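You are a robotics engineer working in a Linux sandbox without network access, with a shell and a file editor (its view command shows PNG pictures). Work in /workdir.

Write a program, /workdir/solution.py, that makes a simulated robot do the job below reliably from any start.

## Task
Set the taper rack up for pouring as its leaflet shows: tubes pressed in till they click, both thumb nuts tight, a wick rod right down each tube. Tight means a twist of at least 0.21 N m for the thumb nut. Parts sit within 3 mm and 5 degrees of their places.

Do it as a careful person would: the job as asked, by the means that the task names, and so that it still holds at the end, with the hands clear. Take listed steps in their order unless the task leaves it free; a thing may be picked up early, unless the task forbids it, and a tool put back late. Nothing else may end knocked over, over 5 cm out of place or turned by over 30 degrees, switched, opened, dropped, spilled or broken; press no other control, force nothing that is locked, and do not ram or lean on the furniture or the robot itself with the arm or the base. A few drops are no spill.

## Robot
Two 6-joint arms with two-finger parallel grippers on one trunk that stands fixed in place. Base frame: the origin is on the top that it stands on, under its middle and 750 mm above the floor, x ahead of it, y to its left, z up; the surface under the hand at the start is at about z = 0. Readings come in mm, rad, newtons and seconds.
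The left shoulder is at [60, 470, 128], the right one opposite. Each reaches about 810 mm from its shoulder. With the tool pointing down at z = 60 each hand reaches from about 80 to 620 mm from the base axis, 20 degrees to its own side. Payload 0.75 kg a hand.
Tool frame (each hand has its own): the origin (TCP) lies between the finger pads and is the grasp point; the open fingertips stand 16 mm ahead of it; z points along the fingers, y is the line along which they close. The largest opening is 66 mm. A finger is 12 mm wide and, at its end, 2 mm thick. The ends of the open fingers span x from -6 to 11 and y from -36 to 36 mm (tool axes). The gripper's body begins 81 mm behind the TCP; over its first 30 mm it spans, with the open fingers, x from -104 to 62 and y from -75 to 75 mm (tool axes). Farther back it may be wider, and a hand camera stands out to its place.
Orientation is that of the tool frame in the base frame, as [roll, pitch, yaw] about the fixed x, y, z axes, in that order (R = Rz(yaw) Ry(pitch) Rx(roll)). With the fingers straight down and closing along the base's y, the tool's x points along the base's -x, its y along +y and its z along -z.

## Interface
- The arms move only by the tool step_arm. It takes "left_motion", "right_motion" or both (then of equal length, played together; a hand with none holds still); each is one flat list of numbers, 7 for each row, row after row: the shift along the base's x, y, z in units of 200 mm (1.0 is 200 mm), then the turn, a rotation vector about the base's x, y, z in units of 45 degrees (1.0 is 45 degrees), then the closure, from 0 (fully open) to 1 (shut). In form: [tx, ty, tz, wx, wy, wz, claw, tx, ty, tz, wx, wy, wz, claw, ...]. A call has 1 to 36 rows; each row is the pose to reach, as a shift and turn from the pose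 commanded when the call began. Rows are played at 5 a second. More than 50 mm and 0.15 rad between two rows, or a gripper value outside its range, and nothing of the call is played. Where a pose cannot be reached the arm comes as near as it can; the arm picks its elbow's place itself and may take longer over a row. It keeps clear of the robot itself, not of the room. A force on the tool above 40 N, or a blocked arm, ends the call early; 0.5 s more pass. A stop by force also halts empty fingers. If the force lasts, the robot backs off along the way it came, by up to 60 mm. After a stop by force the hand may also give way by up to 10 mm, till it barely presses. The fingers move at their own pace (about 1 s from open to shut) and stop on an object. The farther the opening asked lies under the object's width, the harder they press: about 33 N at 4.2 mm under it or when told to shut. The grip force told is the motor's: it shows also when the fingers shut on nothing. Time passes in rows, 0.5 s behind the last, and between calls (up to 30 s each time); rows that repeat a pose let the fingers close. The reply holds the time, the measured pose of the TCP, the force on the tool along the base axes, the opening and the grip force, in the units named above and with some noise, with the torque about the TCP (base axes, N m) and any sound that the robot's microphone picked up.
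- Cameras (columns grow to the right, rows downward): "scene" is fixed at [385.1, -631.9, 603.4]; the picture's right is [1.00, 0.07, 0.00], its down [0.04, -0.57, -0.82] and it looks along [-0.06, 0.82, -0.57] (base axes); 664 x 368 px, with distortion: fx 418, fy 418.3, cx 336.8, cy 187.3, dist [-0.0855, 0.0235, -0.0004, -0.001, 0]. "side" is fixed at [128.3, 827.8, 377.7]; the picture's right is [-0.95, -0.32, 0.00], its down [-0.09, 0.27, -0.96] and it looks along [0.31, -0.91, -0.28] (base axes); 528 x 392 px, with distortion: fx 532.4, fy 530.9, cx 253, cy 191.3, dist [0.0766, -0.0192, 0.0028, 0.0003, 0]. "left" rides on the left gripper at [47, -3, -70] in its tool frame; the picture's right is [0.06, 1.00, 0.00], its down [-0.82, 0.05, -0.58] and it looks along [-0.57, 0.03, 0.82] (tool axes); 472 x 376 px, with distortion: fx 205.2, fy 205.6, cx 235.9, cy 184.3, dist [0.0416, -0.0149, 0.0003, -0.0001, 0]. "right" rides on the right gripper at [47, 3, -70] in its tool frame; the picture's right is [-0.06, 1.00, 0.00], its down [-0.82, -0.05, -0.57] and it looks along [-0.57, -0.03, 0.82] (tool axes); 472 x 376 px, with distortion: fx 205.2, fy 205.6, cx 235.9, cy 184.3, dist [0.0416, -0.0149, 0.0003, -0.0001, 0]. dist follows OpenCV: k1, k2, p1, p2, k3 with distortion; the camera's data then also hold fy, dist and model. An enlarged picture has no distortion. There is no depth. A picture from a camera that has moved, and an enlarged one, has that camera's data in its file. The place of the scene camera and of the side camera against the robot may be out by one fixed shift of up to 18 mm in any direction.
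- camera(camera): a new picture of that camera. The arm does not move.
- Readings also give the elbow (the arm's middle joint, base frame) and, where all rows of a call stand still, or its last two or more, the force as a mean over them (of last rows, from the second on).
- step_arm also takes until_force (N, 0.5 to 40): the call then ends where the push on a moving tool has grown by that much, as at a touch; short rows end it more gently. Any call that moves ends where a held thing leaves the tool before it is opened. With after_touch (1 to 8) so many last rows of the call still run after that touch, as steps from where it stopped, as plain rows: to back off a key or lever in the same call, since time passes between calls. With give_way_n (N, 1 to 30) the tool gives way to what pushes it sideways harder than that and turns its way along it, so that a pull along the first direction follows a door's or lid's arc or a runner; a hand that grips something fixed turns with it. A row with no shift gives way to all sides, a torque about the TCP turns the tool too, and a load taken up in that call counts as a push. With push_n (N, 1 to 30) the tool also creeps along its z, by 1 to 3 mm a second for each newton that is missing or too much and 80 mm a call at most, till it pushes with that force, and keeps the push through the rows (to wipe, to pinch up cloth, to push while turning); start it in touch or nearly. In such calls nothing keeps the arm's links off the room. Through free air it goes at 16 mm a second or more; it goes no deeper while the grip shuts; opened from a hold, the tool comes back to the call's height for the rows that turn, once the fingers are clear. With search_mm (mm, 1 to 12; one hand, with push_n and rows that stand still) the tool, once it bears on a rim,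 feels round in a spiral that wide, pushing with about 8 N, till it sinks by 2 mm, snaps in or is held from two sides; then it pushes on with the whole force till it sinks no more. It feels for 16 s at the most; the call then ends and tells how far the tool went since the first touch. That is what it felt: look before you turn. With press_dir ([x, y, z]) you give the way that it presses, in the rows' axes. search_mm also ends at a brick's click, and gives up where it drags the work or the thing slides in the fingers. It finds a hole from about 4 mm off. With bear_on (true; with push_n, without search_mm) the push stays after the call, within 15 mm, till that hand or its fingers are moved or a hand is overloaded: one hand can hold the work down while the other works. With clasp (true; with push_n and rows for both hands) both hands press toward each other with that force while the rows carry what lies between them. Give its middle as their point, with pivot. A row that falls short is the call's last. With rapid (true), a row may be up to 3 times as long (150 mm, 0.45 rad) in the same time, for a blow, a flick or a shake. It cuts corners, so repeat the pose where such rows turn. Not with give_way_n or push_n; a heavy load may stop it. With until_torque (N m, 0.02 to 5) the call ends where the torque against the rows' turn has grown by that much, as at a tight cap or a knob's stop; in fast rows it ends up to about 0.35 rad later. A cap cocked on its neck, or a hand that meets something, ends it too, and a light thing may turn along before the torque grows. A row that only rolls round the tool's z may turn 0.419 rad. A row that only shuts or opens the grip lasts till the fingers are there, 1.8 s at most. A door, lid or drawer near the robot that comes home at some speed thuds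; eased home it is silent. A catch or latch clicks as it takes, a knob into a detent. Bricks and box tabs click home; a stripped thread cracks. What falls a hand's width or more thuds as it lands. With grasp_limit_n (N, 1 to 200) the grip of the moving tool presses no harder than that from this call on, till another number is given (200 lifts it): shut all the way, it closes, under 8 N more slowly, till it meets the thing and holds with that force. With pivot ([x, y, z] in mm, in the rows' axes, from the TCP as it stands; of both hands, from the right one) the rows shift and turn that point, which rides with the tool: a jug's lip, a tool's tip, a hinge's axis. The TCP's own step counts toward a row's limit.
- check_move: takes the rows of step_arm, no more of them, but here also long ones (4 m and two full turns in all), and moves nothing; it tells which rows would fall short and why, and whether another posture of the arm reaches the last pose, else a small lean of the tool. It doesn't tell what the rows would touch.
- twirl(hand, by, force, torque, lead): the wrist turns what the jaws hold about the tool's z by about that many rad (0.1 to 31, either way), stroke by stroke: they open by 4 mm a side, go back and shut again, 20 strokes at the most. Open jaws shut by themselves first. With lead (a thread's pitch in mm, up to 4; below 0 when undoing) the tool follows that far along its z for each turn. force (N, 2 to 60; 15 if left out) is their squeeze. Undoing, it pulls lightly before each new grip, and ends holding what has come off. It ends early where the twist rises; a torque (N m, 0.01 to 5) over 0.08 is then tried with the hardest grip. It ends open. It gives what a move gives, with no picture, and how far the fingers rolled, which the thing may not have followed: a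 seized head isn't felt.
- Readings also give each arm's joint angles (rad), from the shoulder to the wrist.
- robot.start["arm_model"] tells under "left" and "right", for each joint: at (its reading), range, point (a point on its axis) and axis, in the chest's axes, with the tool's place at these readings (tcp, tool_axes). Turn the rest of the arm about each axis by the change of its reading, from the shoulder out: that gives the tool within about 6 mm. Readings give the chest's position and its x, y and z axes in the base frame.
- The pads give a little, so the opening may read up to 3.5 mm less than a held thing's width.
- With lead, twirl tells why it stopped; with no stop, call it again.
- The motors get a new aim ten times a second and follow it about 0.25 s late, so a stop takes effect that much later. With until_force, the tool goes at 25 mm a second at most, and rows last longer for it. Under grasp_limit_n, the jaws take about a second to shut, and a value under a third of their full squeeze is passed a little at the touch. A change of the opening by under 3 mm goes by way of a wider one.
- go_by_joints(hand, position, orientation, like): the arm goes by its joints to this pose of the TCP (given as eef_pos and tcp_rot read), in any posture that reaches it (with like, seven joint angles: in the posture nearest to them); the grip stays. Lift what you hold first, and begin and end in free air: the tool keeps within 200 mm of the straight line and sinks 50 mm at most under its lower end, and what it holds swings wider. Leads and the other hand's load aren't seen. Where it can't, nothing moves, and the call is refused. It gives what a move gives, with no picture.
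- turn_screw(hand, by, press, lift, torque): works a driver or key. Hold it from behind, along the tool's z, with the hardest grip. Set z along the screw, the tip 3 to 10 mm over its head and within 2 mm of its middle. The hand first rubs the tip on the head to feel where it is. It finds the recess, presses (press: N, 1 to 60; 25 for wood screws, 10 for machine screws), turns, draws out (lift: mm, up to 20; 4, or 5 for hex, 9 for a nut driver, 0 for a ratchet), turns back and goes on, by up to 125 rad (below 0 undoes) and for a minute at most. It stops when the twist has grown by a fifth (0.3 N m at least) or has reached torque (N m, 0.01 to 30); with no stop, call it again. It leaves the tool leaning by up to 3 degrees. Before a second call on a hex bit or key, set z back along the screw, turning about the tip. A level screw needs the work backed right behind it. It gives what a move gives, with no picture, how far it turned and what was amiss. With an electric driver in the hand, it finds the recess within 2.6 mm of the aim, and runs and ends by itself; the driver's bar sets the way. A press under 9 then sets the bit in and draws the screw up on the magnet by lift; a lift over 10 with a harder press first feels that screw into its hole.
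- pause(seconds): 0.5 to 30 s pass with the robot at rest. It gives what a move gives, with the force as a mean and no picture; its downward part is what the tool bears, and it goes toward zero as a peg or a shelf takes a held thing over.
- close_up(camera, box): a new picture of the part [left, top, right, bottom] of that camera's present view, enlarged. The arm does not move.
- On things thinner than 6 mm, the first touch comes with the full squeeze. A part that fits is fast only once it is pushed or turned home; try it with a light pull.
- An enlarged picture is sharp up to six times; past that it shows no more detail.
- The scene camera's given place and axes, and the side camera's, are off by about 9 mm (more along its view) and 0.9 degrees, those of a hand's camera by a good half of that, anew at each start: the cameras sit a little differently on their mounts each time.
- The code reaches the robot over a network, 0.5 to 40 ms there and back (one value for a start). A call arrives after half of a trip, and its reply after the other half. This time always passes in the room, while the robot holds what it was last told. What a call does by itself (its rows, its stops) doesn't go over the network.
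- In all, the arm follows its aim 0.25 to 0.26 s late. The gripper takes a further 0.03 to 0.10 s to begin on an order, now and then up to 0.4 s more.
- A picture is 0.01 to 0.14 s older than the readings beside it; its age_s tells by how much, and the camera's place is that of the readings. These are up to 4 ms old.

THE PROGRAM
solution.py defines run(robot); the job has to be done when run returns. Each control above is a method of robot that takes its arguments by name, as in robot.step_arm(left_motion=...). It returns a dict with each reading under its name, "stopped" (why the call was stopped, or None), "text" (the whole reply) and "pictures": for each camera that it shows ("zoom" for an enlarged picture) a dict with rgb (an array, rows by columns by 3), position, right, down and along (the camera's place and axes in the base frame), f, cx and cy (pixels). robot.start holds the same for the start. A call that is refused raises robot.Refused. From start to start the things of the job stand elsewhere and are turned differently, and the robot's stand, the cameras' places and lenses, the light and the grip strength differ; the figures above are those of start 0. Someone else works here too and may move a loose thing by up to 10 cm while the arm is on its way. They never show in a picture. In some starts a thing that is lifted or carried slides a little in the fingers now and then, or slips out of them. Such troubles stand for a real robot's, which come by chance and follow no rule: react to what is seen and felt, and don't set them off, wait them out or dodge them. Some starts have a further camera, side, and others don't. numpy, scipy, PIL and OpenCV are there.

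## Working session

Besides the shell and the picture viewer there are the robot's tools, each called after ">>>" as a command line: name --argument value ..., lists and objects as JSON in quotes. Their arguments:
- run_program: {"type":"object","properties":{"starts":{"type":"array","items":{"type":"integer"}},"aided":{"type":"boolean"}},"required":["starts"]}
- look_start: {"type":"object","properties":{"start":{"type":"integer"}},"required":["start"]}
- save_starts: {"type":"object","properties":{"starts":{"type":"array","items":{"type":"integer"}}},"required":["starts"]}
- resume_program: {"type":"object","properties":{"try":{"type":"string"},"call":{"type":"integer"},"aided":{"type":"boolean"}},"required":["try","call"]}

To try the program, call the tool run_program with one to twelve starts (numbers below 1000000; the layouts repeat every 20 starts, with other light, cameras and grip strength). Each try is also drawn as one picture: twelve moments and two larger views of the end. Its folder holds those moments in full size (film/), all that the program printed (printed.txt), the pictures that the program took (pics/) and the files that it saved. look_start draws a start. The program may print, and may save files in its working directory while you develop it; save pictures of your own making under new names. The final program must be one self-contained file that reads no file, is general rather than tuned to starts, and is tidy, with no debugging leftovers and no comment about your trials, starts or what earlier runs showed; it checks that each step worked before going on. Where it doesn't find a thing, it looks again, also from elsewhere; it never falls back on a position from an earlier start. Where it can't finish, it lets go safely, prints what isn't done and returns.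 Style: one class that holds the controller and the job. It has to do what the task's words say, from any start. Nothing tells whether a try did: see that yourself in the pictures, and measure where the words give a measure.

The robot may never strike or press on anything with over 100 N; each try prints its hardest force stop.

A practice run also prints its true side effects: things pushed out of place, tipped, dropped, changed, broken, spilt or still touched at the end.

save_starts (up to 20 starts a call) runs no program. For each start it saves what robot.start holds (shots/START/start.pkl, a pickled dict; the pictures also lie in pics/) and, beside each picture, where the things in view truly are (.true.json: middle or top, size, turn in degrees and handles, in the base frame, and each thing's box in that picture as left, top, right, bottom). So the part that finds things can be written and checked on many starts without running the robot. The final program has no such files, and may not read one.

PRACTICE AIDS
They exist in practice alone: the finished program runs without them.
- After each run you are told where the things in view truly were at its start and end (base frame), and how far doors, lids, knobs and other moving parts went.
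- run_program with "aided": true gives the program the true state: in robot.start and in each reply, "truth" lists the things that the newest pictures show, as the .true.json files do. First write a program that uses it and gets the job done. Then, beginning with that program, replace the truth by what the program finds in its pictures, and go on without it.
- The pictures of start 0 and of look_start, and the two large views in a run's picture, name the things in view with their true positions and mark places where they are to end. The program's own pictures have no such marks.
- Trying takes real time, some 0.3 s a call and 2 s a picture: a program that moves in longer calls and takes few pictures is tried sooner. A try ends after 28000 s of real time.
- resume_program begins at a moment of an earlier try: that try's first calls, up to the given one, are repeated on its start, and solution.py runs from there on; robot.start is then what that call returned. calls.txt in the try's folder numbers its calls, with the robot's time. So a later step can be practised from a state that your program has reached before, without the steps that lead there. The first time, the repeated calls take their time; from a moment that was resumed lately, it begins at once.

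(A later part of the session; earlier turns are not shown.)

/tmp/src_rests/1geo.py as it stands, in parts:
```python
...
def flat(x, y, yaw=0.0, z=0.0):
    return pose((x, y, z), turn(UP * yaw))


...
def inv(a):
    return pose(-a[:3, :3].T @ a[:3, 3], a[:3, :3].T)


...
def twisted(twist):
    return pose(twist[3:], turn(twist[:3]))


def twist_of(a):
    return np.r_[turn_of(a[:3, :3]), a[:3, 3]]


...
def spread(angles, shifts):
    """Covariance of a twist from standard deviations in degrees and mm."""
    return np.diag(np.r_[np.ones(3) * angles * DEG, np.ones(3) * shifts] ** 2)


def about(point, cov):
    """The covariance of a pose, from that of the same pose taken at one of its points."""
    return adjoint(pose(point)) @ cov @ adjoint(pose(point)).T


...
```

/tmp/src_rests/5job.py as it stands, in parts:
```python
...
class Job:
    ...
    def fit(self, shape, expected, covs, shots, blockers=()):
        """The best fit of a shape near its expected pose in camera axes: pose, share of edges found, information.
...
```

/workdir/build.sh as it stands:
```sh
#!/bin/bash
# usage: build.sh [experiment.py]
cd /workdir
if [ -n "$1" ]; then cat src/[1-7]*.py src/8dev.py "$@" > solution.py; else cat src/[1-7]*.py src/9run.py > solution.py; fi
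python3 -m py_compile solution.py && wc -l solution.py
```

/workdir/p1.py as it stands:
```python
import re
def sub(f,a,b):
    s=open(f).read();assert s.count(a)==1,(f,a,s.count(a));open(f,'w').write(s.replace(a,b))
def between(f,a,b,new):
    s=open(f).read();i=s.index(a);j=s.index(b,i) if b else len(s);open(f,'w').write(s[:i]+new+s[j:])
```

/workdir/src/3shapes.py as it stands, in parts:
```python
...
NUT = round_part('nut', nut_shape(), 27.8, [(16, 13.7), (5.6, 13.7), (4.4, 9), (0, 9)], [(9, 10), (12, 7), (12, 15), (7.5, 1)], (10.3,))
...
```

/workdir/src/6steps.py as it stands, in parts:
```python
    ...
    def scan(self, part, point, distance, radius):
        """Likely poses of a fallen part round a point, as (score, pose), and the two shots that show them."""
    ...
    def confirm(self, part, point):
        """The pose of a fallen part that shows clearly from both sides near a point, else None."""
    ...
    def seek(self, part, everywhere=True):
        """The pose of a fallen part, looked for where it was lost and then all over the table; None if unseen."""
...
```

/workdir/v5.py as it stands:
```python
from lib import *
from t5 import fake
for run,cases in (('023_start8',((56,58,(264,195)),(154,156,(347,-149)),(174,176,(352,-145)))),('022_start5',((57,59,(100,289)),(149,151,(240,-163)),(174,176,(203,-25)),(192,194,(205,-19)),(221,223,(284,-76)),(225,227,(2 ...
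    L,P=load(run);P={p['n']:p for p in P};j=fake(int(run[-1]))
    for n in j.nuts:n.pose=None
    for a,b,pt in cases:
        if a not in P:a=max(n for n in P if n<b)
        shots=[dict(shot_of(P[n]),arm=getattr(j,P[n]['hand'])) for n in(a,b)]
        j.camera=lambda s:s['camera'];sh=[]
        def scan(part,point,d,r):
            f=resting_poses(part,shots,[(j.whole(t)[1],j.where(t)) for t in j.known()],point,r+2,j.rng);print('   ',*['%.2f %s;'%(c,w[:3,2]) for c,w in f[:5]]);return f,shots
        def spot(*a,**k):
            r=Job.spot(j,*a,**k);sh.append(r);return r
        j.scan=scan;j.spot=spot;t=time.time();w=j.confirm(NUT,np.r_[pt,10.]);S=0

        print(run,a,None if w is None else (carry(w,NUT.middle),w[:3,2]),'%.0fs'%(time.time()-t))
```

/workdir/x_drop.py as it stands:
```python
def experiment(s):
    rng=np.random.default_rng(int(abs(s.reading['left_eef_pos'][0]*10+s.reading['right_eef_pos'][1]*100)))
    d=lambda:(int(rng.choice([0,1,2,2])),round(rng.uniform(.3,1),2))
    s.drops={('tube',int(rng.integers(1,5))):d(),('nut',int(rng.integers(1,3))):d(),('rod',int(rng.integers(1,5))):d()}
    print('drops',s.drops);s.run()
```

```bash
cd /workdir && export OMP_NUM_THREADS=1 OPENBLAS_NUM_THREADS=1 && cat > p15.py <<'E'
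from p1 import *
between('src/6steps.py','    def confirm(self, part, point):','    def seek(','''    def confirm(self, part, point):
        """The pose of a fallen part that shows clearly from both sides near a point, else None."""
        found, shots = self.scan(part, point, 230, 25)
        least, doubt, shifts = (0.68, 2, (0, 3, -3)) if part is NUT else (0.62, 3, (0,))
        best, cov = (least, None), about(part.middle, spread((3, 3, 0.01), doubt))
        for score, where in (entry for entry in found[:5] if entry[0] > 0.17):
            starts = [flat(x, y) @ where for x in shifts for y in shifts]
            fits = [[self.spot(part.shape, start, [cov], [shot]) for start in starts] for shot in shots]
            fits = [max(tries, key=lambda fit: fit[1]) for tries in fits]
            again = [self.spot(part.shape, fit[0], [cov], [shot]) for fit, shot in zip(fits[::-1], shots)]
            (one, first), (two, second) = (max(pair, key=lambda fit: fit[1]) for pair in zip(fits, again))
            share = (first + second + min(first, second)) / 3 + score - found[0][0]
            if share > best[0]:
                best = share, one @ twisted(twist_of(inv(one) @ two) / 2)
        return best[1]

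''')
E
python3 p15.py && time python3 v5.py | grep start && ./build.sh x_drop.py
```

```text
023_start8 56 (array([266.45, 199.05,   8.68]), array([ 0.01,  0.01, -1.  ])) 7s
023_start8 154 (array([ 346.93, -143.71,    7.4 ]), array([-0.01, -0.01, -1.  ])) 6s
023_start8 174 (array([ 352.34, -141.3 ,    7.71]), array([-0.01, -0.01, -1.  ])) 7s
022_start5 57 (array([100.29, 289.71,   8.59]), array([-0.01,  0.  ,  1.  ])) 7s
022_start5 149 (array([ 238.19, -161.55,    8.56]), array([-0.01, -0.01, -1.  ])) 9s
022_start5 174 (array([198.06, -23.26,  14.33]), array([0.85, 0.52, 0.01])) 14s
022_start5 192 (array([202.05, -20.92,  14.75]), array([0.87, 0.49, 0.01])) 8s
022_start5 221 None 2s
022_start5 225 (array([203.14, -26.94,  13.34]), array([ 0.41, -0.6 ,  0.69])) 5s
022_start8 72 (array([217.87, 336.07,   7.88]), array([ 0.01,  0.02, -1.  ])) 4s
022_start8 96 (array([197.14, 220.6 ,  12.37]), array([ 0.13, -0.99, -0.01])) 7s
022_start8 111 (array([197.16, 220.6 ,  13.15]), array([ 0.13, -0.99, -0.01])) 7s
1990 solution.py
real	1m26.210s
user	1m23.794s
sys	0m2.289s
```

>>> run_program --starts '[5,8]' --aided true

```text
start 5: the program ran to its end; ended at 4323 s after 1625 calls; force stops 0; side effects: none; picture: runs/024_start5/film.png
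truly, at the start (base frame, mm): rack base middle [316.0, 111.0, 59.0], turned -94.0 degrees; wick rod middle [332.0, -141.0, 71.0], turned 89.0 degrees; wick rod middle [334.0, -86.0, 71.0], turned 89.0 degrees; wick rod middle [279.0, -83.0, 71.0], turned 89.0 degrees; wick rod middle [276.0, -139.0, 71.0], turned 89.0 degrees; pouring trough middle [207.0, 136.0, 10.0], turned -99.0 degrees; mould tube middle [356.0, 323.0, 59.0], turned 64.0 degrees; mould tube middle [381.0, 373.0, 59.0], turned 64.0 degrees; mould tube middle [330.0, 398.0, 59.0], turned 64.0 degrees; mould tube middle [306.0, 347.0, 59.0], turned 64.0 degrees; thumb nut middle [111.0, 297.0, 8.0], turned -121.0 degrees; thumb nut middle [206.0, -141.0, 8.0], turned 165.0 degrees; lantern post middle [420.0, -390.0, 69.0], turned -90.0 degrees; lantern post middle [360.0, -390.0, 69.0], turned -90.0 degrees; lantern post middle [420.0, -330.0, 69.0], turned -90.0 degrees; lantern post middle [360.0, -330.0, 69.0], turned -90.0 degrees
truly, at the end (base frame, mm): rack base middle [316.0, 112.0, 59.0], turned -94.0 degrees; wick rod middle [336.0, -140.0, 71.0], turned 88.0 degrees; wick rod middle [338.0, -86.0, 71.0], turned 110.0 degrees; wick rod middle [279.0, -82.0, 71.0], turned 87.0 degrees; wick rod middle [279.0, -141.0, 71.0], turned 65.0 degrees; pouring trough middle [316.0, 111.0, 108.0], turned -94.0 degrees; mould tube middle [321.0, 171.0, 57.0], turned 22.0 degrees; mould tube middle [318.0, 132.0, 57.0], turned -22.0 degrees; mould tube middle [312.0, 52.0, 57.0], turned -163.0 degrees; mould tube middle [315.0, 92.0, 57.0], turned 14.0 degrees; thumb nut middle [78.0, 428.0, 8.0], turned 133.0 degrees; thumb nut middle [324.0, 226.0, 114.0], turned -56.0 degrees; lantern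 post middle [360.0, -390.0, 69.0], turned -90.0 degrees; lantern post middle [360.0, -330.0, 69.0], turned -90.0 degrees; lantern post middle [420.0, -390.0, 69.0], turned -90.0 degrees; lantern post middle [420.0, -330.0, 69.0], turned -90.0 degrees
ok | wall 5258 clock 4323 | latched | 4 | drops {('tube', 1): (1, 0.73), ('nut', 1): (1, 0.93), ('rod', 4): (0, 0.47)} | forced drop tube [334. 397. 210.] | Trying again: the tube has left the fingers. | forced drop nut [108. 291. 172.] | Trying again: the nut has left the fingers. | twist 0.300 | Trying again: the nut is no longer where it was seen. | Trying again: no further nut is to be had. | Trying again: the nut is no longer where it was seen. | Trying again: no further nut is to be had. | Trying again: no further nut is to be had. | Trying again: no further nut is to be had. | Trying again: no further nut is to be had. | Giving up: no further nut is to be had. | Not done: 1 nuts to tighten, 4 rods to put in.

start 8: the program ran to its end; ended at 879 s after 498 calls; force stops 0; side effects: none; picture: runs/024_start8/film.png
truly, at the start (base frame, mm): rack base middle [384.0, 81.0, 59.0], turned -93.0 degrees; wick rod middle [463.0, -213.0, 71.0], turned 99.0 degrees; wick rod middle [455.0, -158.0, 71.0], turned 99.0 degrees; wick rod middle [401.0, -164.0, 71.0], turned 99.0 degrees; wick rod middle [407.0, -220.0, 71.0], turned 99.0 degrees; pouring trough middle [224.0, 75.0, 10.0], turned -130.0 degrees; mould tube middle [430.0, 294.0, 59.0], turned 73.0 degrees; mould tube middle [447.0, 347.0, 59.0], turned 73.0 degrees; mould tube middle [394.0, 364.0, 59.0], turned 73.0 degrees; mould tube middle [377.0, 311.0, 59.0], turned 73.0 degrees; thumb nut middle [214.0, 266.0, 8.0],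 turned 80.0 degrees; thumb nut middle [301.0, -182.0, 8.0], turned 162.0 degrees; tube block middle [412.0, 329.0, 11.0], turned -107.0 degrees; rod block middle [432.0, -189.0, 20.0], turned -81.0 degrees; taper rack leaflet middle [642.0, 25.0, 133.0], turned -91.0 degrees; lantern post middle [410.0, -380.0, 69.0], turned -90.0 degrees
truly, at the end (base frame, mm): rack base middle [384.0, 80.0, 59.0], turned -93.0 degrees; wick rod middle [382.0, 61.0, 75.0], turned 134.0 degrees; wick rod middle [380.0, 21.0, 75.0], turned -6.0 degrees; wick rod middle [385.0, 100.0, 75.0], turned -167.0 degrees; wick rod middle [387.0, 140.0, 75.0], turned 173.0 degrees; pouring trough middle [384.0, 81.0, 108.0], turned -94.0 degrees; mould tube middle [385.0, 100.0, 57.0], turned 53.0 degrees; mould tube middle [387.0, 140.0, 57.0], turned 16.0 degrees; mould tube middle [380.0, 21.0, 57.0], turned 63.0 degrees; mould tube middle [382.0, 61.0, 57.0], turned 28.0 degrees; thumb nut middle [391.0, 195.0, 114.0], turned 50.0 degrees; thumb nut middle [377.0, -34.0, 114.0], turned 52.0 degrees; lantern post middle [410.0, -380.0, 69.0], turned -90.0 degrees; lantern post middle [410.0, -440.0, 69.0], turned -90.0 degrees; lantern roof middle [295.0, -420.0, 32.0], turned -85.0 degrees; lantern post middle [470.0, -380.0, 69.0], turned -90.0 degrees
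ok | wall 1250 clock 879 | latched | 4 | drops {('tube', 3): (0, 0.56), ('nut', 2): (1, 0.78), ('rod', 4): (0, 0.77)} | forced drop tube [437. 292. 117.] | twist 0.260 | forced drop nut [ 311. -178.  155.] | Trying again: the nut has left the fingers. | twist 0.310 | Trying again: the rod is not down its tube. | forced drop rod [ 462. -163.  160.] | Trying again: the rod has left the fingers. | The rack is set up.
```

```bash
cd /workdir && grep -v "  spot" runs/024_start5/out.txt | awk '/forced drop nut/{f=1} f' | cut -c1-230 | grep -v "TRUE.*\(tube\|rod\|lantern\|trough\|rack\|leaflet\)" | head -130
```

```text
forced drop nut [108. 291. 172.]
      TRUE thumb nut [78.0, 428.0, 8.0] 133.0 180 [0.0, 16.0]
#225 t483    step_arm STOP None HEARD thud
Trying again: the nut has left the fingers.
#227 t485 ===== set_nut
#232 t492   scan nut [108.1 287.3   0. ] (350, 150) 12.0s 0.13 [118. 375.  14.] [ 0.66 -0.75  0.01]; 0.13 [ 58. 360.  11.] [-0.06 -1.    0.07]; 0.13 [ 43. 360.  11.] [-0.07 -1.    0.07]; 0.12 [ 43. 357.  14.] [0.01 1.   0.09];
#238 t506   scan nut [118.13 375.05  14.49] (230, 25) 15.9s 0.11 [136. 395.  15.] [-0.65  0.67 -0.36]; 0.09 [140. 399.  14.] [ 0.67 -0.65  0.37];
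#238 t506   confirm None
#243 t516 locate right nut True 0.81 [ 203.07 -141.07    0.  ] moved [ 0.04  0.02  0.04 -0.75 -0.48  0.71]
#249 t527   settle 2 [-0.25  0.61 -1.46] stretch 295 tilt 30
      TRUE thumb nut [208.0, -143.0, 8.0] 167.0 0 [0.0, 16.0]
#251 t530   grasp miss [-0.26 -0.09  0.03 -1.02  0.06  1.85] held [10.63  0.18 18.06]
      TRUE thumb nut [207.0, -143.0, 53.0] 167.0 0 [45.0, 61.0]
#252 t532   lift 45 [-0.06  0.34 -0.29 -0.42 -0.36 44.91] gap 26.8 grip 32.8 F [ 0.9  0.9 -3.7]
#252 t532   set_down right [200.17   3.71  21.03] [ 0.14  0.48 -0.87]
      TRUE thumb nut [207.0, -139.0, 165.0] 167.0 1 [157.0, 174.0]
      TRUE thumb nut [206.0, 6.0, 158.0] -155.0 1 [150.0, 167.0]
      TRUE thumb nut [204.0, 1.0, 29.0] -155.0 0 [21.0, 38.0]
      TRUE thumb nut [208.0, 4.0, 23.0] -156.0 0 [15.0, 31.0]
      TRUE thumb nut [206.0, 3.0, 22.0] -156.0 0 [14.0, 30.0]
#257 t548   settle 2 [ 0.07  0.28 -0.35] stretch 403 tilt 30
      TRUE thumb nut [207.0, 4.0, 8.0] -155.0 0 [0.0, 16.0]
#258 t551    step_arm STOP stopped in row 14 (right hand): until_force HEARD None
#258 t551   sink (28, 5) [  0.55   0.2  -14.02] F [ 0.2 -0.2  0.3] latched 4
#260 t554   lift 45 [ 0.57 -0.33 -0.12  1.42  2.58 52.66] gap 41.5 grip 0.0 F [ 0.5  0.6 -2.8]
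#260 t554   down at [200.57   4.14   0.71] [ 0.   -0.01  1.  ]
#265 t563 locate left nut True 0.78 [202.     2.29  -1.74] moved [-0.03  0.   -1.73  1.7  -2.08 -0.17]
#270 t575   settle 1 [ 0.14 -0.01  0.24] stretch 505 tilt 0
#272 t578   grasp miss [ 0.27  0.03  0.1  -0.74  0.89 -1.16] held [-0.03  0.16 20.18]
      TRUE thumb nut [208.0, 3.0, 51.0] -155.0 0 [43.0, 59.0]
#273 t580   lift 45 [ 0.12  0.16  0.01  1.06 -1.08 43.28] gap 27.0 grip 32.7 F [ 0.6 -0.7 -2.6]
      TRUE thumb nut [209.0, -2.0, 174.0] -155.0 0 [166.0, 182.0]
      TRUE thumb nut [299.0, 104.0, 185.0] -67.0 2 [176.0, 194.0]
      TRUE thumb nut [340.0, 228.0, 190.0] 23.0 2 [181.0, 199.0]
      TRUE thumb nut [338.0, 230.0, 192.0] 23.0 3 [183.0, 201.0]
#279 t592 locate left rack True 0.75 [311.4  109.94  85.11] moved [ 0.01 -0.12 -0.07  0.08  0.71 -0.1 ]
#280 t592   load 0.72 [-0.23  0.37 -0.   -0.34 -0.05 -0.25] tip [-0.37  0.22 20.43] lean -0.3
      TRUE thumb nut [325.0, 225.0, 140.0] 23.0 1 [131.0, 148.0]
      TRUE thumb nut [324.0, 226.0, 130.0] 23.0 1 [121.0, 138.0]
#282 t599   settle 1 [-0.5   0.06 -0.3 ] stretch 417 tilt 1
      TRUE thumb nut [325.0, 226.0, 122.0] 22.0 0 [113.0, 130.0]
#283 t602    step_arm STOP stopped in row 13 (left hand): until_force HEARD None
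#283 t602   sink (14, 6, 0.8) [ 0.38  0.31 -7.9 ] F [-0.3 -1.1 -4. ] latched 4
#283 t602   over stud 118.0 -4.2
      TRUE thumb nut [324.0, 226.0, 122.0] 22.0 0 [114.0, 130.0]
      TRUE thumb nut [324.0, 226.0, 121.0] -172.0 0 [113.0, 129.0]
#285 t606    stroke 3.4 F [ 2.2 -1.9 -5. ] M [-0.04 -0.08  0.06] gap 27.6
      TRUE thumb nut [325.0, 226.0, 121.0] -172.0 0 [113.0, 129.0]
#287 t610   over stud 117.31682740677805 1.2
      TRUE thumb nut [325.0, 226.0, 120.0] -124.0 0 [112.0, 128.0]
#290 t616    stroke 5.6 F [ 0.5 -0.5  0.6] M [ 0.06 -0.11  0.02] gap 26.8
#292 t620   over stud 116.20274280513478 1.8
      TRUE thumb nut [325.0, 226.0, 119.0] -84.0 0 [111.0, 127.0]
#295 t626    stroke 5.6 F [ 0.4 -1.2  0.4] M [ 0.13 -0.04  0.04] gap 27.5
#297 t631   over stud 115.0898518655647 1.4
      TRUE thumb nut [324.0, 226.0, 118.0] -35.0 0 [110.0, 126.0]
#300 t637    stroke 5.6 F [ 1.2 -1.9  0.5] M [ 0.13 -0.09  0.05] gap 26.8
#302 t642   over stud 113.9775577570312 1.2
      TRUE thumb nut [324.0, 226.0, 117.0] 4.0 0 [109.0, 125.0]
#305 t648    stroke 5.6 F [ 1.2 -0.8  1.6] M [0.13 0.   0.  ] gap 27.5
#307 t652   over stud 112.86426893010339 1.1
      TRUE thumb nut [324.0, 226.0, 116.0] 55.0 0 [108.0, 124.0]
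#310 t658    stroke 5.6 F [ 2.4 -3.4 -0.7] M [ 0.02 -0.03  0.03] gap 26.8
#312 t663   over stud 111.74998538478125 1.2
      TRUE thumb nut [324.0, 226.0, 114.0] 95.0 0 [106.0, 122.0]
#315 t669    stroke 5.6 F [ 1.6 -2.   0.3] M [ 0.16 -0.01  0.03] gap 27.4
#317 t674   over stud 110.63709444521118 0.8
#320 t679    step_arm STOP stopped in row 9 (left hand): the torque grew by the amount asked HEARD None
#320 t679    stroke 5.6 F [-1.4  0.8  0.9] M [ 0.06  0.11 -0.05] gap 26.8
#322 t682   over stud 110.5 0.9
twist 0.300
#331 t695   tighten [0.14, 0.07, 0.14, 0.21, 0.3, 0.31, 0.39] F [-0.5 -0.6  4. ]
#333 t698   lift 45 [-0.27 -0.12 -0.22  0.37 -1.25 48.07] gap 44.7 grip 0.1 F [-0.1 -0.3 -3. ]
seat nut 115 [0.2 1.  0.4]
#335 t698 ===== set_nut
#340 t713   scan nut [252.01 130.57   0.  ] (350, 150) 17.1s 0.17 [357. 197.  15.] [-0.73 -0.31  0.6 ]; 0.17 [358. 186.  15.] [-0.81  0.56  0.17]; 0.17 [342. 188.  33.] [0.12 0.95 0.3 ]; 0.17 [344. 204.  27.] [-0.05 -0.66  0.75];
#344 t724   scan nut [356.78 196.83  14.69] (230, 25) 12.4s 0.13 [382. 223.  14.] [-0.31  0.74  0.6 ]; 0.13 [366. 225.  11.] [0.15 0.62 0.77]; 0.12 [371. 227.  16.] [-0.67 -0.65 -0.37];
#344 t724   confirm None
#348 t735   scan nut [280.   130.57   0.  ] (350, 150) 13.8s 0.20 [417. 233.  10.] [0.52 0.65 0.55]; 0.19 [426. 237.  10.] [-0.55  0.27  0.79]; 0.17 [438. 218.  18.] [ 0.87 -0.09  0.48];
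#352 t746   scan nut [417.4  233.42   9.8 ] (230, 25) 13.3s 0.09 [450. 233.  13.] [0.   1.   0.04]; 0.09 [442. 226.  17.] [ 0.87 -0.09  0.49]; 0.07 [448. 227.  14.] [-1.   -0.06 -0.07];
#352 t746   confirm None
#356 t757   scan nut [438.49 217.95  18.35] (230, 25) 14.2s 0.20 [463. 234.  14.] [-0.06  0.99  0.09]; 0.13 [462. 232.  13.] [-0.48 -0.84  0.23];
#356 t757   confirm None
#360 t778   scan nut [130.   130.57   0.  ] (350, 150) 21.2s 0.13 [ 55. -13.  16.] [-0.92  0.38  0.1 ]; 0.12 [ 21. -18.  17.] [ 0.76  0.09 -0.64]; 0.12 [57.  6.  9.] [-0.85  0.14  0.51]; 0.11 [58. 22. 13.] [-0.75 -0.09  0.65];
#365 t792   scan nut [280.   -17.95   0.  ] (350, 150) 16.3s 0.22 [330. -79.  49.] [-0.65  0.19  0.74]; 0.21 [ 347. -169.   14.] [-0.75 -0.6   0.29]; 0.20 [331. -80.  49.] [ 0.62  0.22 -0.76]; 0.19 [325. -81.  53.] [ 0.   -0.98  0
#369 t804   scan nut [329.81 -78.92  48.54] (230, 25) 12.9s 0.17 [315. -49.  11.] [ 0.25 -0.8   0.55]; 0.17 [317. -49.   9.] [ 0.06  0.3  -0.95]; 0.16 [318. -50.  10.] [-0.89  0.39  0.25];
#369 t804   confirm (array([317.47, -50.45,  10.14]), array([ 0.25, -0.8 ,  0.55]))
#369 t804   plan_grip left 59 36.0 ('lean 70 tilt 13', array([-8.71, -0.01, 15.6 ])) 0.2s
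#369 t804   plan_grip right 59 33.1 ('lean -30 tilt 28', array([-7.29,  1.54, 19.2 ])) 0.3s
Trying again: the nut is no longer where it was seen.
#375 t818 ===== set_nut
#379 t825   scan nut [317.47 -50.45   0.  ] (350, 150) 11.8s 0.24 [422. -78.  13.] [-0.18 -0.98  0.04]; 0.23 [424. -78.   9.] [-0.29  0.89  0.36]; 0.23 [ 414. -168.   12.] [-0.71 -0.12  0.7 ]; 0.20 [ 416. -168.   13.] [ 0.34 -0.74
#383 t837   scan nut [422.04 -77.66  13.48] (230, 25) 12.3s 0.08 [451. -77.  15.] [-0.99  0.08 -0.13]; 0.08 [431. -78.  14.] [ 0.99 -0.1   0.1 ]; 0.08 [450. -53.  14.] [-0.97  0.26  0.01]; 0.07 [424. -75.  11.] [-1.    0.07  0.  ]
#383 t837   confirm None
#387 t848   scan nut [ 414.32 -168.13   11.71] (230, 25) 12.8s 0.15 [ 443. -144.   10.] [-0.49  0.81  0.33]; 0.13 [ 424. -158.   16.] [-0.5   0.81  0.32]; 0.12 [ 436. -171.   13.] [-0.06 -1.   -0.02]; 0.11 [ 425. -164.   15.] [ 0.
#387 t848   confirm None
#391 t858   scan nut [280.   -17.95   0.  ] (350, 150) 14.0s 0.21 [321. -82.  53.] [-0.11 -0.97  0.22]; 0.19 [321. -80.  53.] [-0.18  0.79  0.58]; 0.19 [ 347. -171.   10.] [-0.02  0.88  0.47]; 0.18 [ 344. -172.   13.] [-0.71 -0.42
#395 t870   scan nut [321.06 -82.07  52.68] (230, 25) 14.7s 0.15 [311. -49.  14.] [ 0.33 -0.82  0.47]; 0.14 [315. -52.  12.] [-0.88  0.45  0.13]; 0.12 [316. -49.   7.] [ 0.1   0.21 -0.97];
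#395 t870   confirm None
#399 t882   scan nut [ 347.24 -171.38    9.8 ] (230, 25) 13.8s 0.10 [ 341. -159.   53.] [ 1.   -0.03  0.08]; 0.08 [ 347. -159.   53.] [-1.    0.08 -0.06]; 0.07 [ 336. -161.   52.] [-0.17 -0.99  0.02];
#399 t882   confirm None
#403 t893   scan nut [430.   -17.95   0.  ] (350, 150) 13.8s 0.17 [520.  -7.  13.] [-0.04  0.99  0.12]; 0.17 [464.  88.  15.] [-0.87  0.31 -0.4 ]; 0.17 [450. -15.  14.] [0.16 0.96 0.22]; 0.16 [463. -17.  17.] [ 0.26 -0.97  0.04];
#407 t905   scan nut [520.33  -7.33  13.42] (230, 25) 14.5s 0.10 [483.  19.  15.] [ 0.66 -0.6  -0.45]; 0.08 [494.  24.   7.] [ 0.36 -0.43  0.83];
#407 t905   confirm None
#412 t920   scan nut [464.45  88.35  15.07] (230, 25) 17.5s 0.11 [447. 112.  14.] [ 0.95 -0.05  0.32]; 0.11 [466. 128.  14.] [-0.44 -0.87  0.23]; 0.10 [479. 115.  16.] [ 0.45  0.86 -0.23]; 0.09 [481. 119.  15.] [-0.47 -0.8   0.37]
#412 t920   confirm None
#417 t934   scan nut [450.19 -14.6   14.3 ] (230, 25) 16.4s 0.07 [486. -12.  12.] [-0.87  0.49  0.03]; 0.07 [474. -20.  12.] [-0.52 -0.58  0.63]; 0.07 [479. -32.  15.] [ 0.98 -0.02  0.22]; 0.07 [451.  12.  14.] [-0.99  0.14 -0.02]
#417 t934   confirm None
#421 t946   scan nut [ 280.   -166.47    0.  ] (350, 150) 13.4s 0.26 [337. -97.  52.] [ 0.95 -0.3  -0.04]; 0.26 [338. -31.  17.] [-0.7   0.71 -0.02]; 0.25 [340. -22.  13.] [ 0.71 -0.71  0.01]; 0.24 [351.  -9.  17.] [-0.02  0.76 -0
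#425 t957   scan nut [337.7  -31.49  17.29] (230, 25) 13.8s 0.11 [312. -54.  10.] [-0.91 -0.41  0.01]; 0.11 [314. -57.  11.] [0.63 0.78 0.08];
#425 t957   confirm None
#429 t968   scan nut [350.82  -8.72  16.69] (230, 25) 14.7s 0.11 [361. -12.  13.] [0.1  0.97 0.24]; 0.08 [359.  -5.  17.] [-0.12 -0.98 -0.15]; 0.07 [356. -12.   8.] [-0.03 -0.51  0.86]; 0.07 [371. -15.  12.] [-0.73 -0.33  0.59];
#429 t968   confirm None
#433 t980   scan nut [ 430.   -166.47    0.  ] (350, 150) 14.8s 0.22 [459. -16.  15.] [-0.34  0.91  0.24]; 0.22 [447. -20.  14.] [ 0.96 -0.02  0.27]; 0.21 [445. -88.  13.] [0.95 0.03 0.32]; 0.21 [445. -71.  14.] [ 0.95 -0.01  0.3 
#437 t992   scan nut [444.92 -88.44  12.82] (230, 25) 13.6s 0.08 [476. -77.  13.] [-0.96  0.26 -0.08]; 0.07 [ 480. -108.   17.] [-0.92  0.39 -0.09]; 0.07 [475. -78.  16.] [ 0.97 -0.24  0.04]; 0.07 [476. -56.  17.] [-0.96  0.28 -0.
#437 t992   confirm None
#441 t1004   scan nut [ 449.57 -178.06   12.96] (230, 25) 13.9s 0.15 [ 441. -164.   13.] [ 0.93 -0.03  0.36]; 0.14 [ 441. -166.   11.] [-1.    0.03 -0.04]; 0.14 [ 464. -163.   15.] [ 0.49 -0.82 -0.31]; 0.12 [ 449. -163.    6.] [0.
#441 t1004   confirm None
#445 t1015   scan nut [445.07 -47.87  13.97] (230, 25) 14.8s 0.08 [471. -11.  12.] [-0.2  -0.56  0.8 ]; 0.07 [480. -40.  21.] [-0.91  0.35 -0.22]; 0.07 [470. -14.  13.] [-0.03  0.98 -0.19]; 0.06 [476. -25.  18.] [-0.81 -0.32  0.5 
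#445 t1015   confirm None
#450 t1030   scan nut [280.   130.57   0.  ] (350, 150) 17.6s 0.17 [447. 216.  14.] [0.89 0.07 0.46]; 0.16 [444. 208.  20.] [-0.86  0.04 -0.51]; 0.13 [408. 245.   9.] [-0.52 -0.13  0.85]; 0.11 [354. 195.  10.] [0.91 0.2  0.36];
#454 t1041   scan nut [447.36 216.15  14.44] (230, 25) 12.1s 0.16 [469. 229.  14.] [-0.06  0.99  0.08]; 0.11 [466. 234.  14.] [ 0.06 -1.   -0.03];
#454 t1041   confirm None
#458 t1052   scan nut [407.88 244.91   9.41] (230, 25) 12.9s 0.07 [445. 221.  18.] [ 0.92 -0.05  0.38]; 0.07 [447. 221.  17.] [-0.85  0.   -0.53];
#458 t1052   confirm None
#463 t1065   scan nut [130.   -17.95   0.  ] (350, 150) 15.5s 0.14 [15. 63. 14.] [-0.69 -0.71  0.15]; 0.14 [17. 57. 13.] [ 0.56  0.83 -0.01]; 0.13 [260. -61.  11.] [0.98 0.1  0.19]; 0.12 [ 3. 70. 13.] [0.41 0.83 0.37];
#468 t1083   scan nut [14.91 62.67 13.62] (230, 25) 20.0s 0.05 [ 3. 22. 14.] [ 0.14  0.84 -0.52]; 0.03 [-11.  23.  11.] [ 0.17 -0.72  0.67]; 0.03 [17. 29.  9.] [-0.68  0.58  0.45]; 0.03 [21. 20. 19.] [ 0.26  0.84 -0.47];
#468 t1083   confirm None
#472 t1094   scan nut [430.   130.57   0.  ] (350, 150) 14.9s 0.22 [466. 229.  12.] [-0.22 -0.97  0.11]; 0.22 [491. 228.  18.] [ 0.05  0.99 -0.15]; 0.21 [524. 210.  14.] [ 0.27  0.96 -0.1 ]; 0.21 [466. 223.  11.] [ 0.29  0.95 -0.1
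#476 t1106   scan nut [491.42 228.32  17.85] (230, 25) 14.0s 0.16 [469. 229.  10.] [-0.05  1.    0.06]; 0.12 [465. 234.  14.] [ 0.02 -1.   -0.03];
```

```bash
cd /workdir && for f in runs/0{19,20,21,22,23,24}_*/out.txt; do echo $f; grep -E "scan|confirm" $f | awk '/350, 150/{w=$0} /confirm \(/{print substr(w,1,200); print "      -> " substr($0,1,120)}' | head -24; done
```

```text
runs/019_start17/out.txt
runs/019_start3/out.txt
runs/020_start1/out.txt
#148 t270   scan tube [320.7  284.65   0.  ] (350, 150) 15.2s 0.30 [276. 317.  33.] [-0.78  0.62 -0.05]; 0.23 [276. 315.  32.] [ 0.66 -0.75  0.01]; 0.19 [272. 258.  11.] [-0.95  0.32  0.  ]; 0.18 [261
      -> #152 t282   confirm (array([277.21, 317.11,  32.59]), array([-0.77,  0.64, -0.02]))
#174 t335   scan tube [260.    17.61   0.  ] (350, 150) 14.1s 0.33 [253.  18.  12.] [-0.03  1.   -0.03]; 0.30 [252.  29.  14.] [ 0.04 -1.    0.05]; 0.25 [263.  18.  10.] [ 0.2  -0.98 -0.01];
      -> #178 t346   confirm (array([258.82,  18.35,  10.51]), array([-0.07,  1.  , -0.01]))
#252 t503   scan nut [299.3 150.7   0. ] (350, 150) 12.4s 0.60 [295. 140.   8.] [-0. -0.  1.];
      -> #256 t513   confirm (array([294.85, 141.  ,   8.6 ]), array([-0.01,  0.  ,  1.  ]))
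#466 t894   scan rod [339.2  -61.55   0.  ] (350, 150) 19.3s 0.37 [264. 177.   4.] [ 0.15 -0.99  0.  ]; 0.25 [278.  86.  50.] [-0.09  0.6  -0.79]; 0.23 [267.  95.   3.] [-0.03  1.    0.02]; 0.23 [ 410
      -> #471 t910   confirm (array([263.82, 168.8 ,   4.32]), array([ 0.14, -0.99,  0.03]))
#491 t962   scan rod [140.   137.61   0.  ] (350, 150) 15.8s 0.49 [138. 136.   3.] [ 0.25 -0.97  0.04];
      -> #495 t974   confirm (array([139.17, 135.54,   2.19]), array([ 0.25, -0.97,  0.06]))
runs/020_start5/out.txt
#58 t101   scan tube [335.5 393.4   0. ] (350, 150) 14.7s 0.34 [276. 391.  19.] [-0.87  0.39 -0.29]; 0.30 [277. 391.  17.] [ 0.89 -0.31  0.34]; 0.25 [276. 398.  31.] [-0.93  0.36 -0.12]; 0.23 [254. 40
      -> #62 t112   confirm (array([275.8 , 391.48,  27.02]), array([-0.89,  0.35, -0.31]))
#84 t167   scan tube [140.   -56.25   0.  ] (350, 150) 20.2s 0.37 [141. -57.   8.] [-1.    0.06 -0.  ]; 0.32 [130. -57.   9.] [ 1.   -0.06  0.  ]; 0.26 [141. -64.  23.] [-0.96  0.2  -0.21]; 0.25 [140.
      -> #88 t178   confirm (array([138.97, -54.5 ,  11.2 ]), array([-1.  ,  0.04, -0.  ]))
#126 t239   scan tube [138.97 -54.5    0.  ] (350, 150) 18.2s 0.36 [141. -59.  10.] [-1.    0.06  0.02]; 0.32 [130. -58.  10.] [ 1.   -0.06 -0.01]; 0.27 [141. -63.  20.] [-0.96  0.17 -0.2 ]; 0.27 [143
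      -> #130 t252   confirm (array([139.29, -54.91,  11.04]), array([-1.  ,  0.03,  0.  ]))
#157 t303   scan tube [139.29 -54.91   0.  ] (350, 150) 14.4s 0.36 [140. -58.   8.] [-1.    0.08  0.  ]; 0.31 [140. -58.   8.] [ 1.   -0.07  0.01]; 0.27 [141. -61.  17.] [-0.96 -0.05  0.28]; 0.26 [135
      -> #161 t314   confirm (array([138.8 , -54.88,  11.24]), array([-1.  ,  0.03, -0.  ]))
#199 t377   scan tube [138.8  -54.88   0.  ] (350, 150) 20.4s 0.38 [140. -59.  11.] [-1.    0.06  0.  ]; 0.31 [142. -59.  11.] [ 0.99 -0.11  0.01]; 0.27 [141. -63.  20.] [-0.95  0.19 -0.25]; 0.26 [134
      -> #203 t388   confirm (array([138.79, -54.52,   9.97]), array([-1.  ,  0.03, -0.  ]))
#229 t439   scan tube [138.79 -54.52   0.  ] (350, 150) 19.5s 0.38 [141. -59.  10.] [-1.    0.06  0.  ]; 0.32 [142. -59.  10.] [ 1.   -0.05 -0.01]; 0.30 [141. -63.  21.] [-0.98  0.14 -0.13]; 0.26 [143
      -> #233 t451   confirm (array([138.92, -54.89,  11.26]), array([-1.  ,  0.03, -0.01]))
#260 t503   scan tube [138.92 -54.89   0.  ] (350, 150) 22.3s 0.39 [141. -58.  10.] [-1.    0.04  0.01]; 0.32 [143. -59.   9.] [ 1.   -0.06 -0.03]; 0.27 [139. -62.  17.] [-0.94 -0.08  0.34];
      -> #264 t514   confirm (array([138.55, -54.82,  11.11]), array([-1.  ,  0.03, -0.  ]))
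#291 t565   scan tube [138.55 -54.82   0.  ] (350, 150) 18.9s 0.36 [141. -59.  10.] [-1.    0.05  0.01]; 0.31 [141. -58.   8.] [ 1.   -0.05 -0.02]; 0.27 [141. -63.  21.] [-0.97  0.14 -0.2 ]; 0.27 [142
      -> #295 t576   confirm (array([138.61, -55.17,  11.07]), array([-1.  ,  0.03,  0.  ]))
runs/020_start8/out.txt
#263 t481   scan nut [ 301.  -186.2    0. ] (350, 150) 14.4s 0.54 [ 303. -182.   10.] [-0.11 -0.38  0.92]; 0.45 [ 303. -184.    9.] [ 0.01  0.   -1.  ];
      -> #267 t492   confirm (array([ 301.97, -182.81,    8.51]), array([ 0.  , -0.01,  1.  ]))
#513 t919   scan rod [ 457.25 -165.85    0.  ] (350, 150) 17.2s 0.25 [ 459. -157.   75.] [-0.12 -0.5   0.86]; 0.22 [ 482. -184.   61.] [-0.51 -0.02  0.86]; 0.17 [ 476. -125.   50.] [-0.3  -0.63  0.71]
      -> #521 t943   confirm (array([ 452.01, -162.95,   84.69]), array([-0.01, -0.46,  0.89]))
runs/021_start5/out.txt
#57 t105   scan tube [335.15 394.     0.  ] (350, 150) 17.4s 0.31 [287. 420.  24.] [-0.88  0.39 -0.26]; 0.24 [282. 410.  22.] [ 0.84 -0.45  0.31]; 0.23 [265. 421.  11.] [-0.93  0.38 -0.02]; 0.22 [292.
      -> #61 t116   confirm (array([283.47, 411.98,  25.71]), array([-0.87,  0.37, -0.32]))
#83 t173   scan tube [140.   213.11   0.  ] (350, 150) 16.7s 0.36 [133. 216.   8.] [0.4  0.92 0.01]; 0.32 [135. 222.  11.] [-0.41 -0.91  0.01]; 0.25 [143. 208.   9.] [-0.33 -0.95 -0.  ]; 0.24 [237. 10
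      -> #87 t185   confirm (array([137.4 , 212.84,  10.81]), array([0.38, 0.93, 0.  ]))
#232 t477   scan nut [106.7 288.7   0. ] (350, 150) 15.1s 0.51 [123. 323.   1.] [-0. -0.  1.]; 0.49 [123. 323.   2.] [-0.  0. -1.];
      -> #238 t488   confirm (array([122.52, 322.77,   5.68]), array([-0.02,  0.03,  1.  ]))
runs/021_start8/out.txt
#276 t509   scan nut [ 305.8 -180.2    0. ] (350, 150) 13.0s 0.54 [ 276. -202.    8.] [-0. -0.  1.]; 0.49 [ 277. -202.    8.] [-0.02 -0.   -1.  ];
      -> #280 t519   confirm (array([ 275.73, -199.64,    6.25]), array([ 0.  , -0.01,  1.  ]))
runs/022_start5/out.txt
#54 t91   scan nut [109.8 287.9   0. ] (350, 150) 14.4s 0.57 [100. 289.   5.] [0.   0.01 1.  ]; 0.47 [ 99. 289.   8.] [ 0. -0. -1.];
      -> #59 t105   confirm (array([100.27, 289.32,   7.81]), array([-0.01,  0.01,  1.  ]))
#99 t177   scan nut [383.65  53.65   0.  ] (350, 150) 14.9s 0.61 [383.  55.   7.] [ 0. -0.  1.]; 0.49 [384.  56.   9.] [-0.  0. -1.]; 0.31 [445. 147.  11.] [ 0.95 -0.15  0.27]; 0.26 [443. 147.  16.] [
      -> #103 t190   confirm (array([383.86,  56.68,   8.38]), array([-0.02, -0.  ,  1.  ]))
#147 t278   scan nut [ 203.55 -128.1     0.  ] (350, 150) 11.8s 0.53 [ 240. -164.    7.] [-0.    0.01  1.  ]; 0.48 [ 239. -165.    8.] [ 0.   -0.01 -1.  ];
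      -> #151 t291   confirm (array([ 237.91, -160.61,    9.44]), array([-0.01,  0.04, -1.  ]))
#172 t346   scan nut [200.   -26.98   0.  ] (350, 150) 13.4s 0.36 [203. -25.  15.] [ 0.17  0.96 -0.23]; 0.34 [202. -24.   8.] [-0.38 -0.18  0.91]; 0.29 [200. -24.  15.] [ 0.89 -0.36 -0.27]; 0.27 [284.
      -> #176 t358   confirm (array([197.44, -21.94,  14.26]), array([ 0.47, -0.83,  0.28]))
#190 t387   scan nut [197.44 -21.94   0.  ] (350, 150) 10.9s 0.35 [205. -19.  13.] [ 0.09 -0.79  0.6 ]; 0.32 [206. -25.  16.] [-0.48  0.73 -0.48]; 0.30 [203. -23.  17.] [ 0.82 -0.18 -0.54]; 0.29 [289.
      -> #194 t398   confirm (array([202.59, -22.22,  16.63]), array([0.88, 0.48, 0.02]))
runs/022_start8/out.txt
#69 t103   scan nut [189.35 308.65   0.  ] (350, 150) 13.2s 0.48 [218. 334.   6.] [-0. -0.  1.]; 0.48 [217. 334.   6.] [ 0.    0.01 -1.  ];
      -> #74 t116   confirm (array([217.39, 336.19,   9.06]), array([ 0.,  0., -1.]))
#94 t163   scan nut [200.   220.88   0.  ] (350, 150) 14.4s 0.40 [198. 217.   7.] [-0.76  0.24  0.6 ]; 0.39 [195. 218.  12.] [ 0.79 -0.25 -0.56];
      -> #98 t176   confirm (array([191.92, 221.76,  14.87]), array([ 0.98,  0.14, -0.15]))
#109 t204   scan nut [191.92 221.76   0.  ] (350, 150) 15.4s 0.39 [197. 217.  10.] [-0.7   0.27  0.67]; 0.37 [196. 221.  17.] [0.78 0.47 0.41]; 0.37 [195. 218.  13.] [ 0.55 -0.25 -0.79];
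      -> #113 t218   confirm (array([199.  , 222.58,  12.39]), array([-0.99,  0.1 , -0.1 ]))
runs/023_start5/out.txt
#56 t86   scan nut [107.05 290.05   0.  ] (350, 150) 12.9s 0.55 [109. 277.   5.] [-0. -0.  1.]; 0.47 [109. 275.   7.] [ 0.   -0.01 -1.  ];
      -> #61 t98   confirm (array([110.51, 276.86,   7.25]), array([-0.01,  0.02,  1.  ]))
#125 t217   scan nut [202.7 -17.6   0. ] (350, 150) 11.6s 0.46 [271.  72.  12.] [-0.05 -0.82  0.57]; 0.44 [271.  69.  11.] [-0.    0.01 -1.  ];
      -> #130 t232   confirm (array([265.3 ,  69.56,   7.85]), array([-0.01,  0.  ,  1.  ]))
runs/023_start8/out.txt
#54 t79   scan nut [214.75 264.45   0.  ] (350, 150) 10.6s 0.51 [264. 195.   3.] [-0. -0. -1.]; 0.45 [264. 195.   5.] [ 0.   -0.01  1.  ];
      -> #58 t90   confirm (array([267.  , 199.18,   8.56]), array([ 0.04,  0.01, -1.  ]))
#81 t150   scan nut [170.   220.18   0.  ] (350, 150) 12.2s 0.37 [166. 219.   7.] [-0.57 -0.19  0.8 ]; 0.36 [165. 219.  13.] [0.32 0.85 0.42]; 0.34 [164. 219.   9.] [ 0.48 -0.12 -0.87];
      -> #85 t161   confirm (array([166.75, 221.64,  14.41]), array([-0.58, -0.81, -0.01]))
#107 t217   scan nut [230.   250.18   0.  ] (350, 150) 12.3s 0.57 [233. 249.   3.] [-0.   -0.01  1.  ]; 0.46 [233. 248.   6.] [ 0.   -0.01 -1.  ];
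      -> #111 t228   confirm (array([233.29, 250.52,   7.58]), array([-0.02,  0.02,  1.  ]))
#152 t299   scan nut [ 303.4  -183.45    0.  ] (350, 150) 9.5s 0.47 [ 348. -149.    9.] [-0.01  0.01 -1.  ]; 0.46 [ 348. -149.    8.] [-0.01  0.01  1.  ];
      -> #156 t310   confirm (array([ 345.42, -144.63,    7.48]), array([ 0., -0., -1.]))
#172 t347   scan nut [ 338.15 -141.      0.  ] (350, 150) 13.2s 0.48 [ 352. -146.    8.] [-0.01  0.02  1.  ]; 0.47 [ 353. -145.    9.] [ 0.01 -0.   -1.  ];
      -> #176 t358   confirm (array([ 351.74, -141.19,    7.77]), array([-0.  ,  0.01,  1.  ]))
runs/024_start5/out.txt
#56 t103   scan tube [335.55 395.1    0.  ] (350, 150) 14.8s 0.34 [282. 394.  21.] [-0.94 -0.17 -0.29]; 0.27 [281. 402.  21.] [0.95 0.13 0.29]; 0.22 [279. 401.  30.] [ 0.99  0.14 -0.  ]; 0.21 [275. 40
      -> #60 t115   confirm (array([280.28, 393.  ,  27.43]), array([-0.94, -0.15, -0.32]))
#79 t172   scan tube [140.   213.53   0.  ] (350, 150) 13.1s 0.36 [138. 211.  11.] [0.37 0.93 0.01]; 0.35 [141. 219.  12.] [-0.4  -0.92 -0.  ]; 0.24 [161. 210.  16.] [ 0.39  0.92 -0.02]; 0.24 [161. 21
      -> #83 t184   confirm (array([143.4 , 210.16,  12.45]), array([ 0.38,  0.93, -0.01]))
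#365 t792   scan nut [280.   -17.95   0.  ] (350, 150) 16.3s 0.22 [330. -79.  49.] [-0.65  0.19  0.74]; 0.21 [ 347. -169.   14.] [-0.75 -0.6   0.29]; 0.20 [331. -80.  49.] [ 0.62  0.22 -0.76]; 0.19 [3
      -> #369 t804   confirm (array([317.47, -50.45,  10.14]), array([ 0.25, -0.8 ,  0.55]))
#595 t1421   scan nut [317.47 -50.45   0.  ] (350, 150) 12.7s 0.24 [428. -75.  13.] [-0.2  -0.9   0.39]; 0.22 [ 423. -165.   12.] [-0.58 -0.74  0.35]; 0.22 [428. -75.  13.] [-0.71  0.41  0.58]; 0.21 [
      -> #607 t1455   confirm (array([311.14, -60.37,  10.03]), array([-0.73, -0.33,  0.6 ]))
runs/024_start8/out.txt
#260 t478   scan nut [ 306.  -180.5    0. ] (350, 150) 11.6s 0.55 [ 312. -182.    9.] [ 0.01 -0.    1.  ]; 0.43 [ 311. -181.   11.] [ 0.13  0.21 -0.97];
      -> #264 t490   confirm (array([ 310.77, -179.82,    9.05]), array([-0.  ,  0.01,  1.  ]))
```

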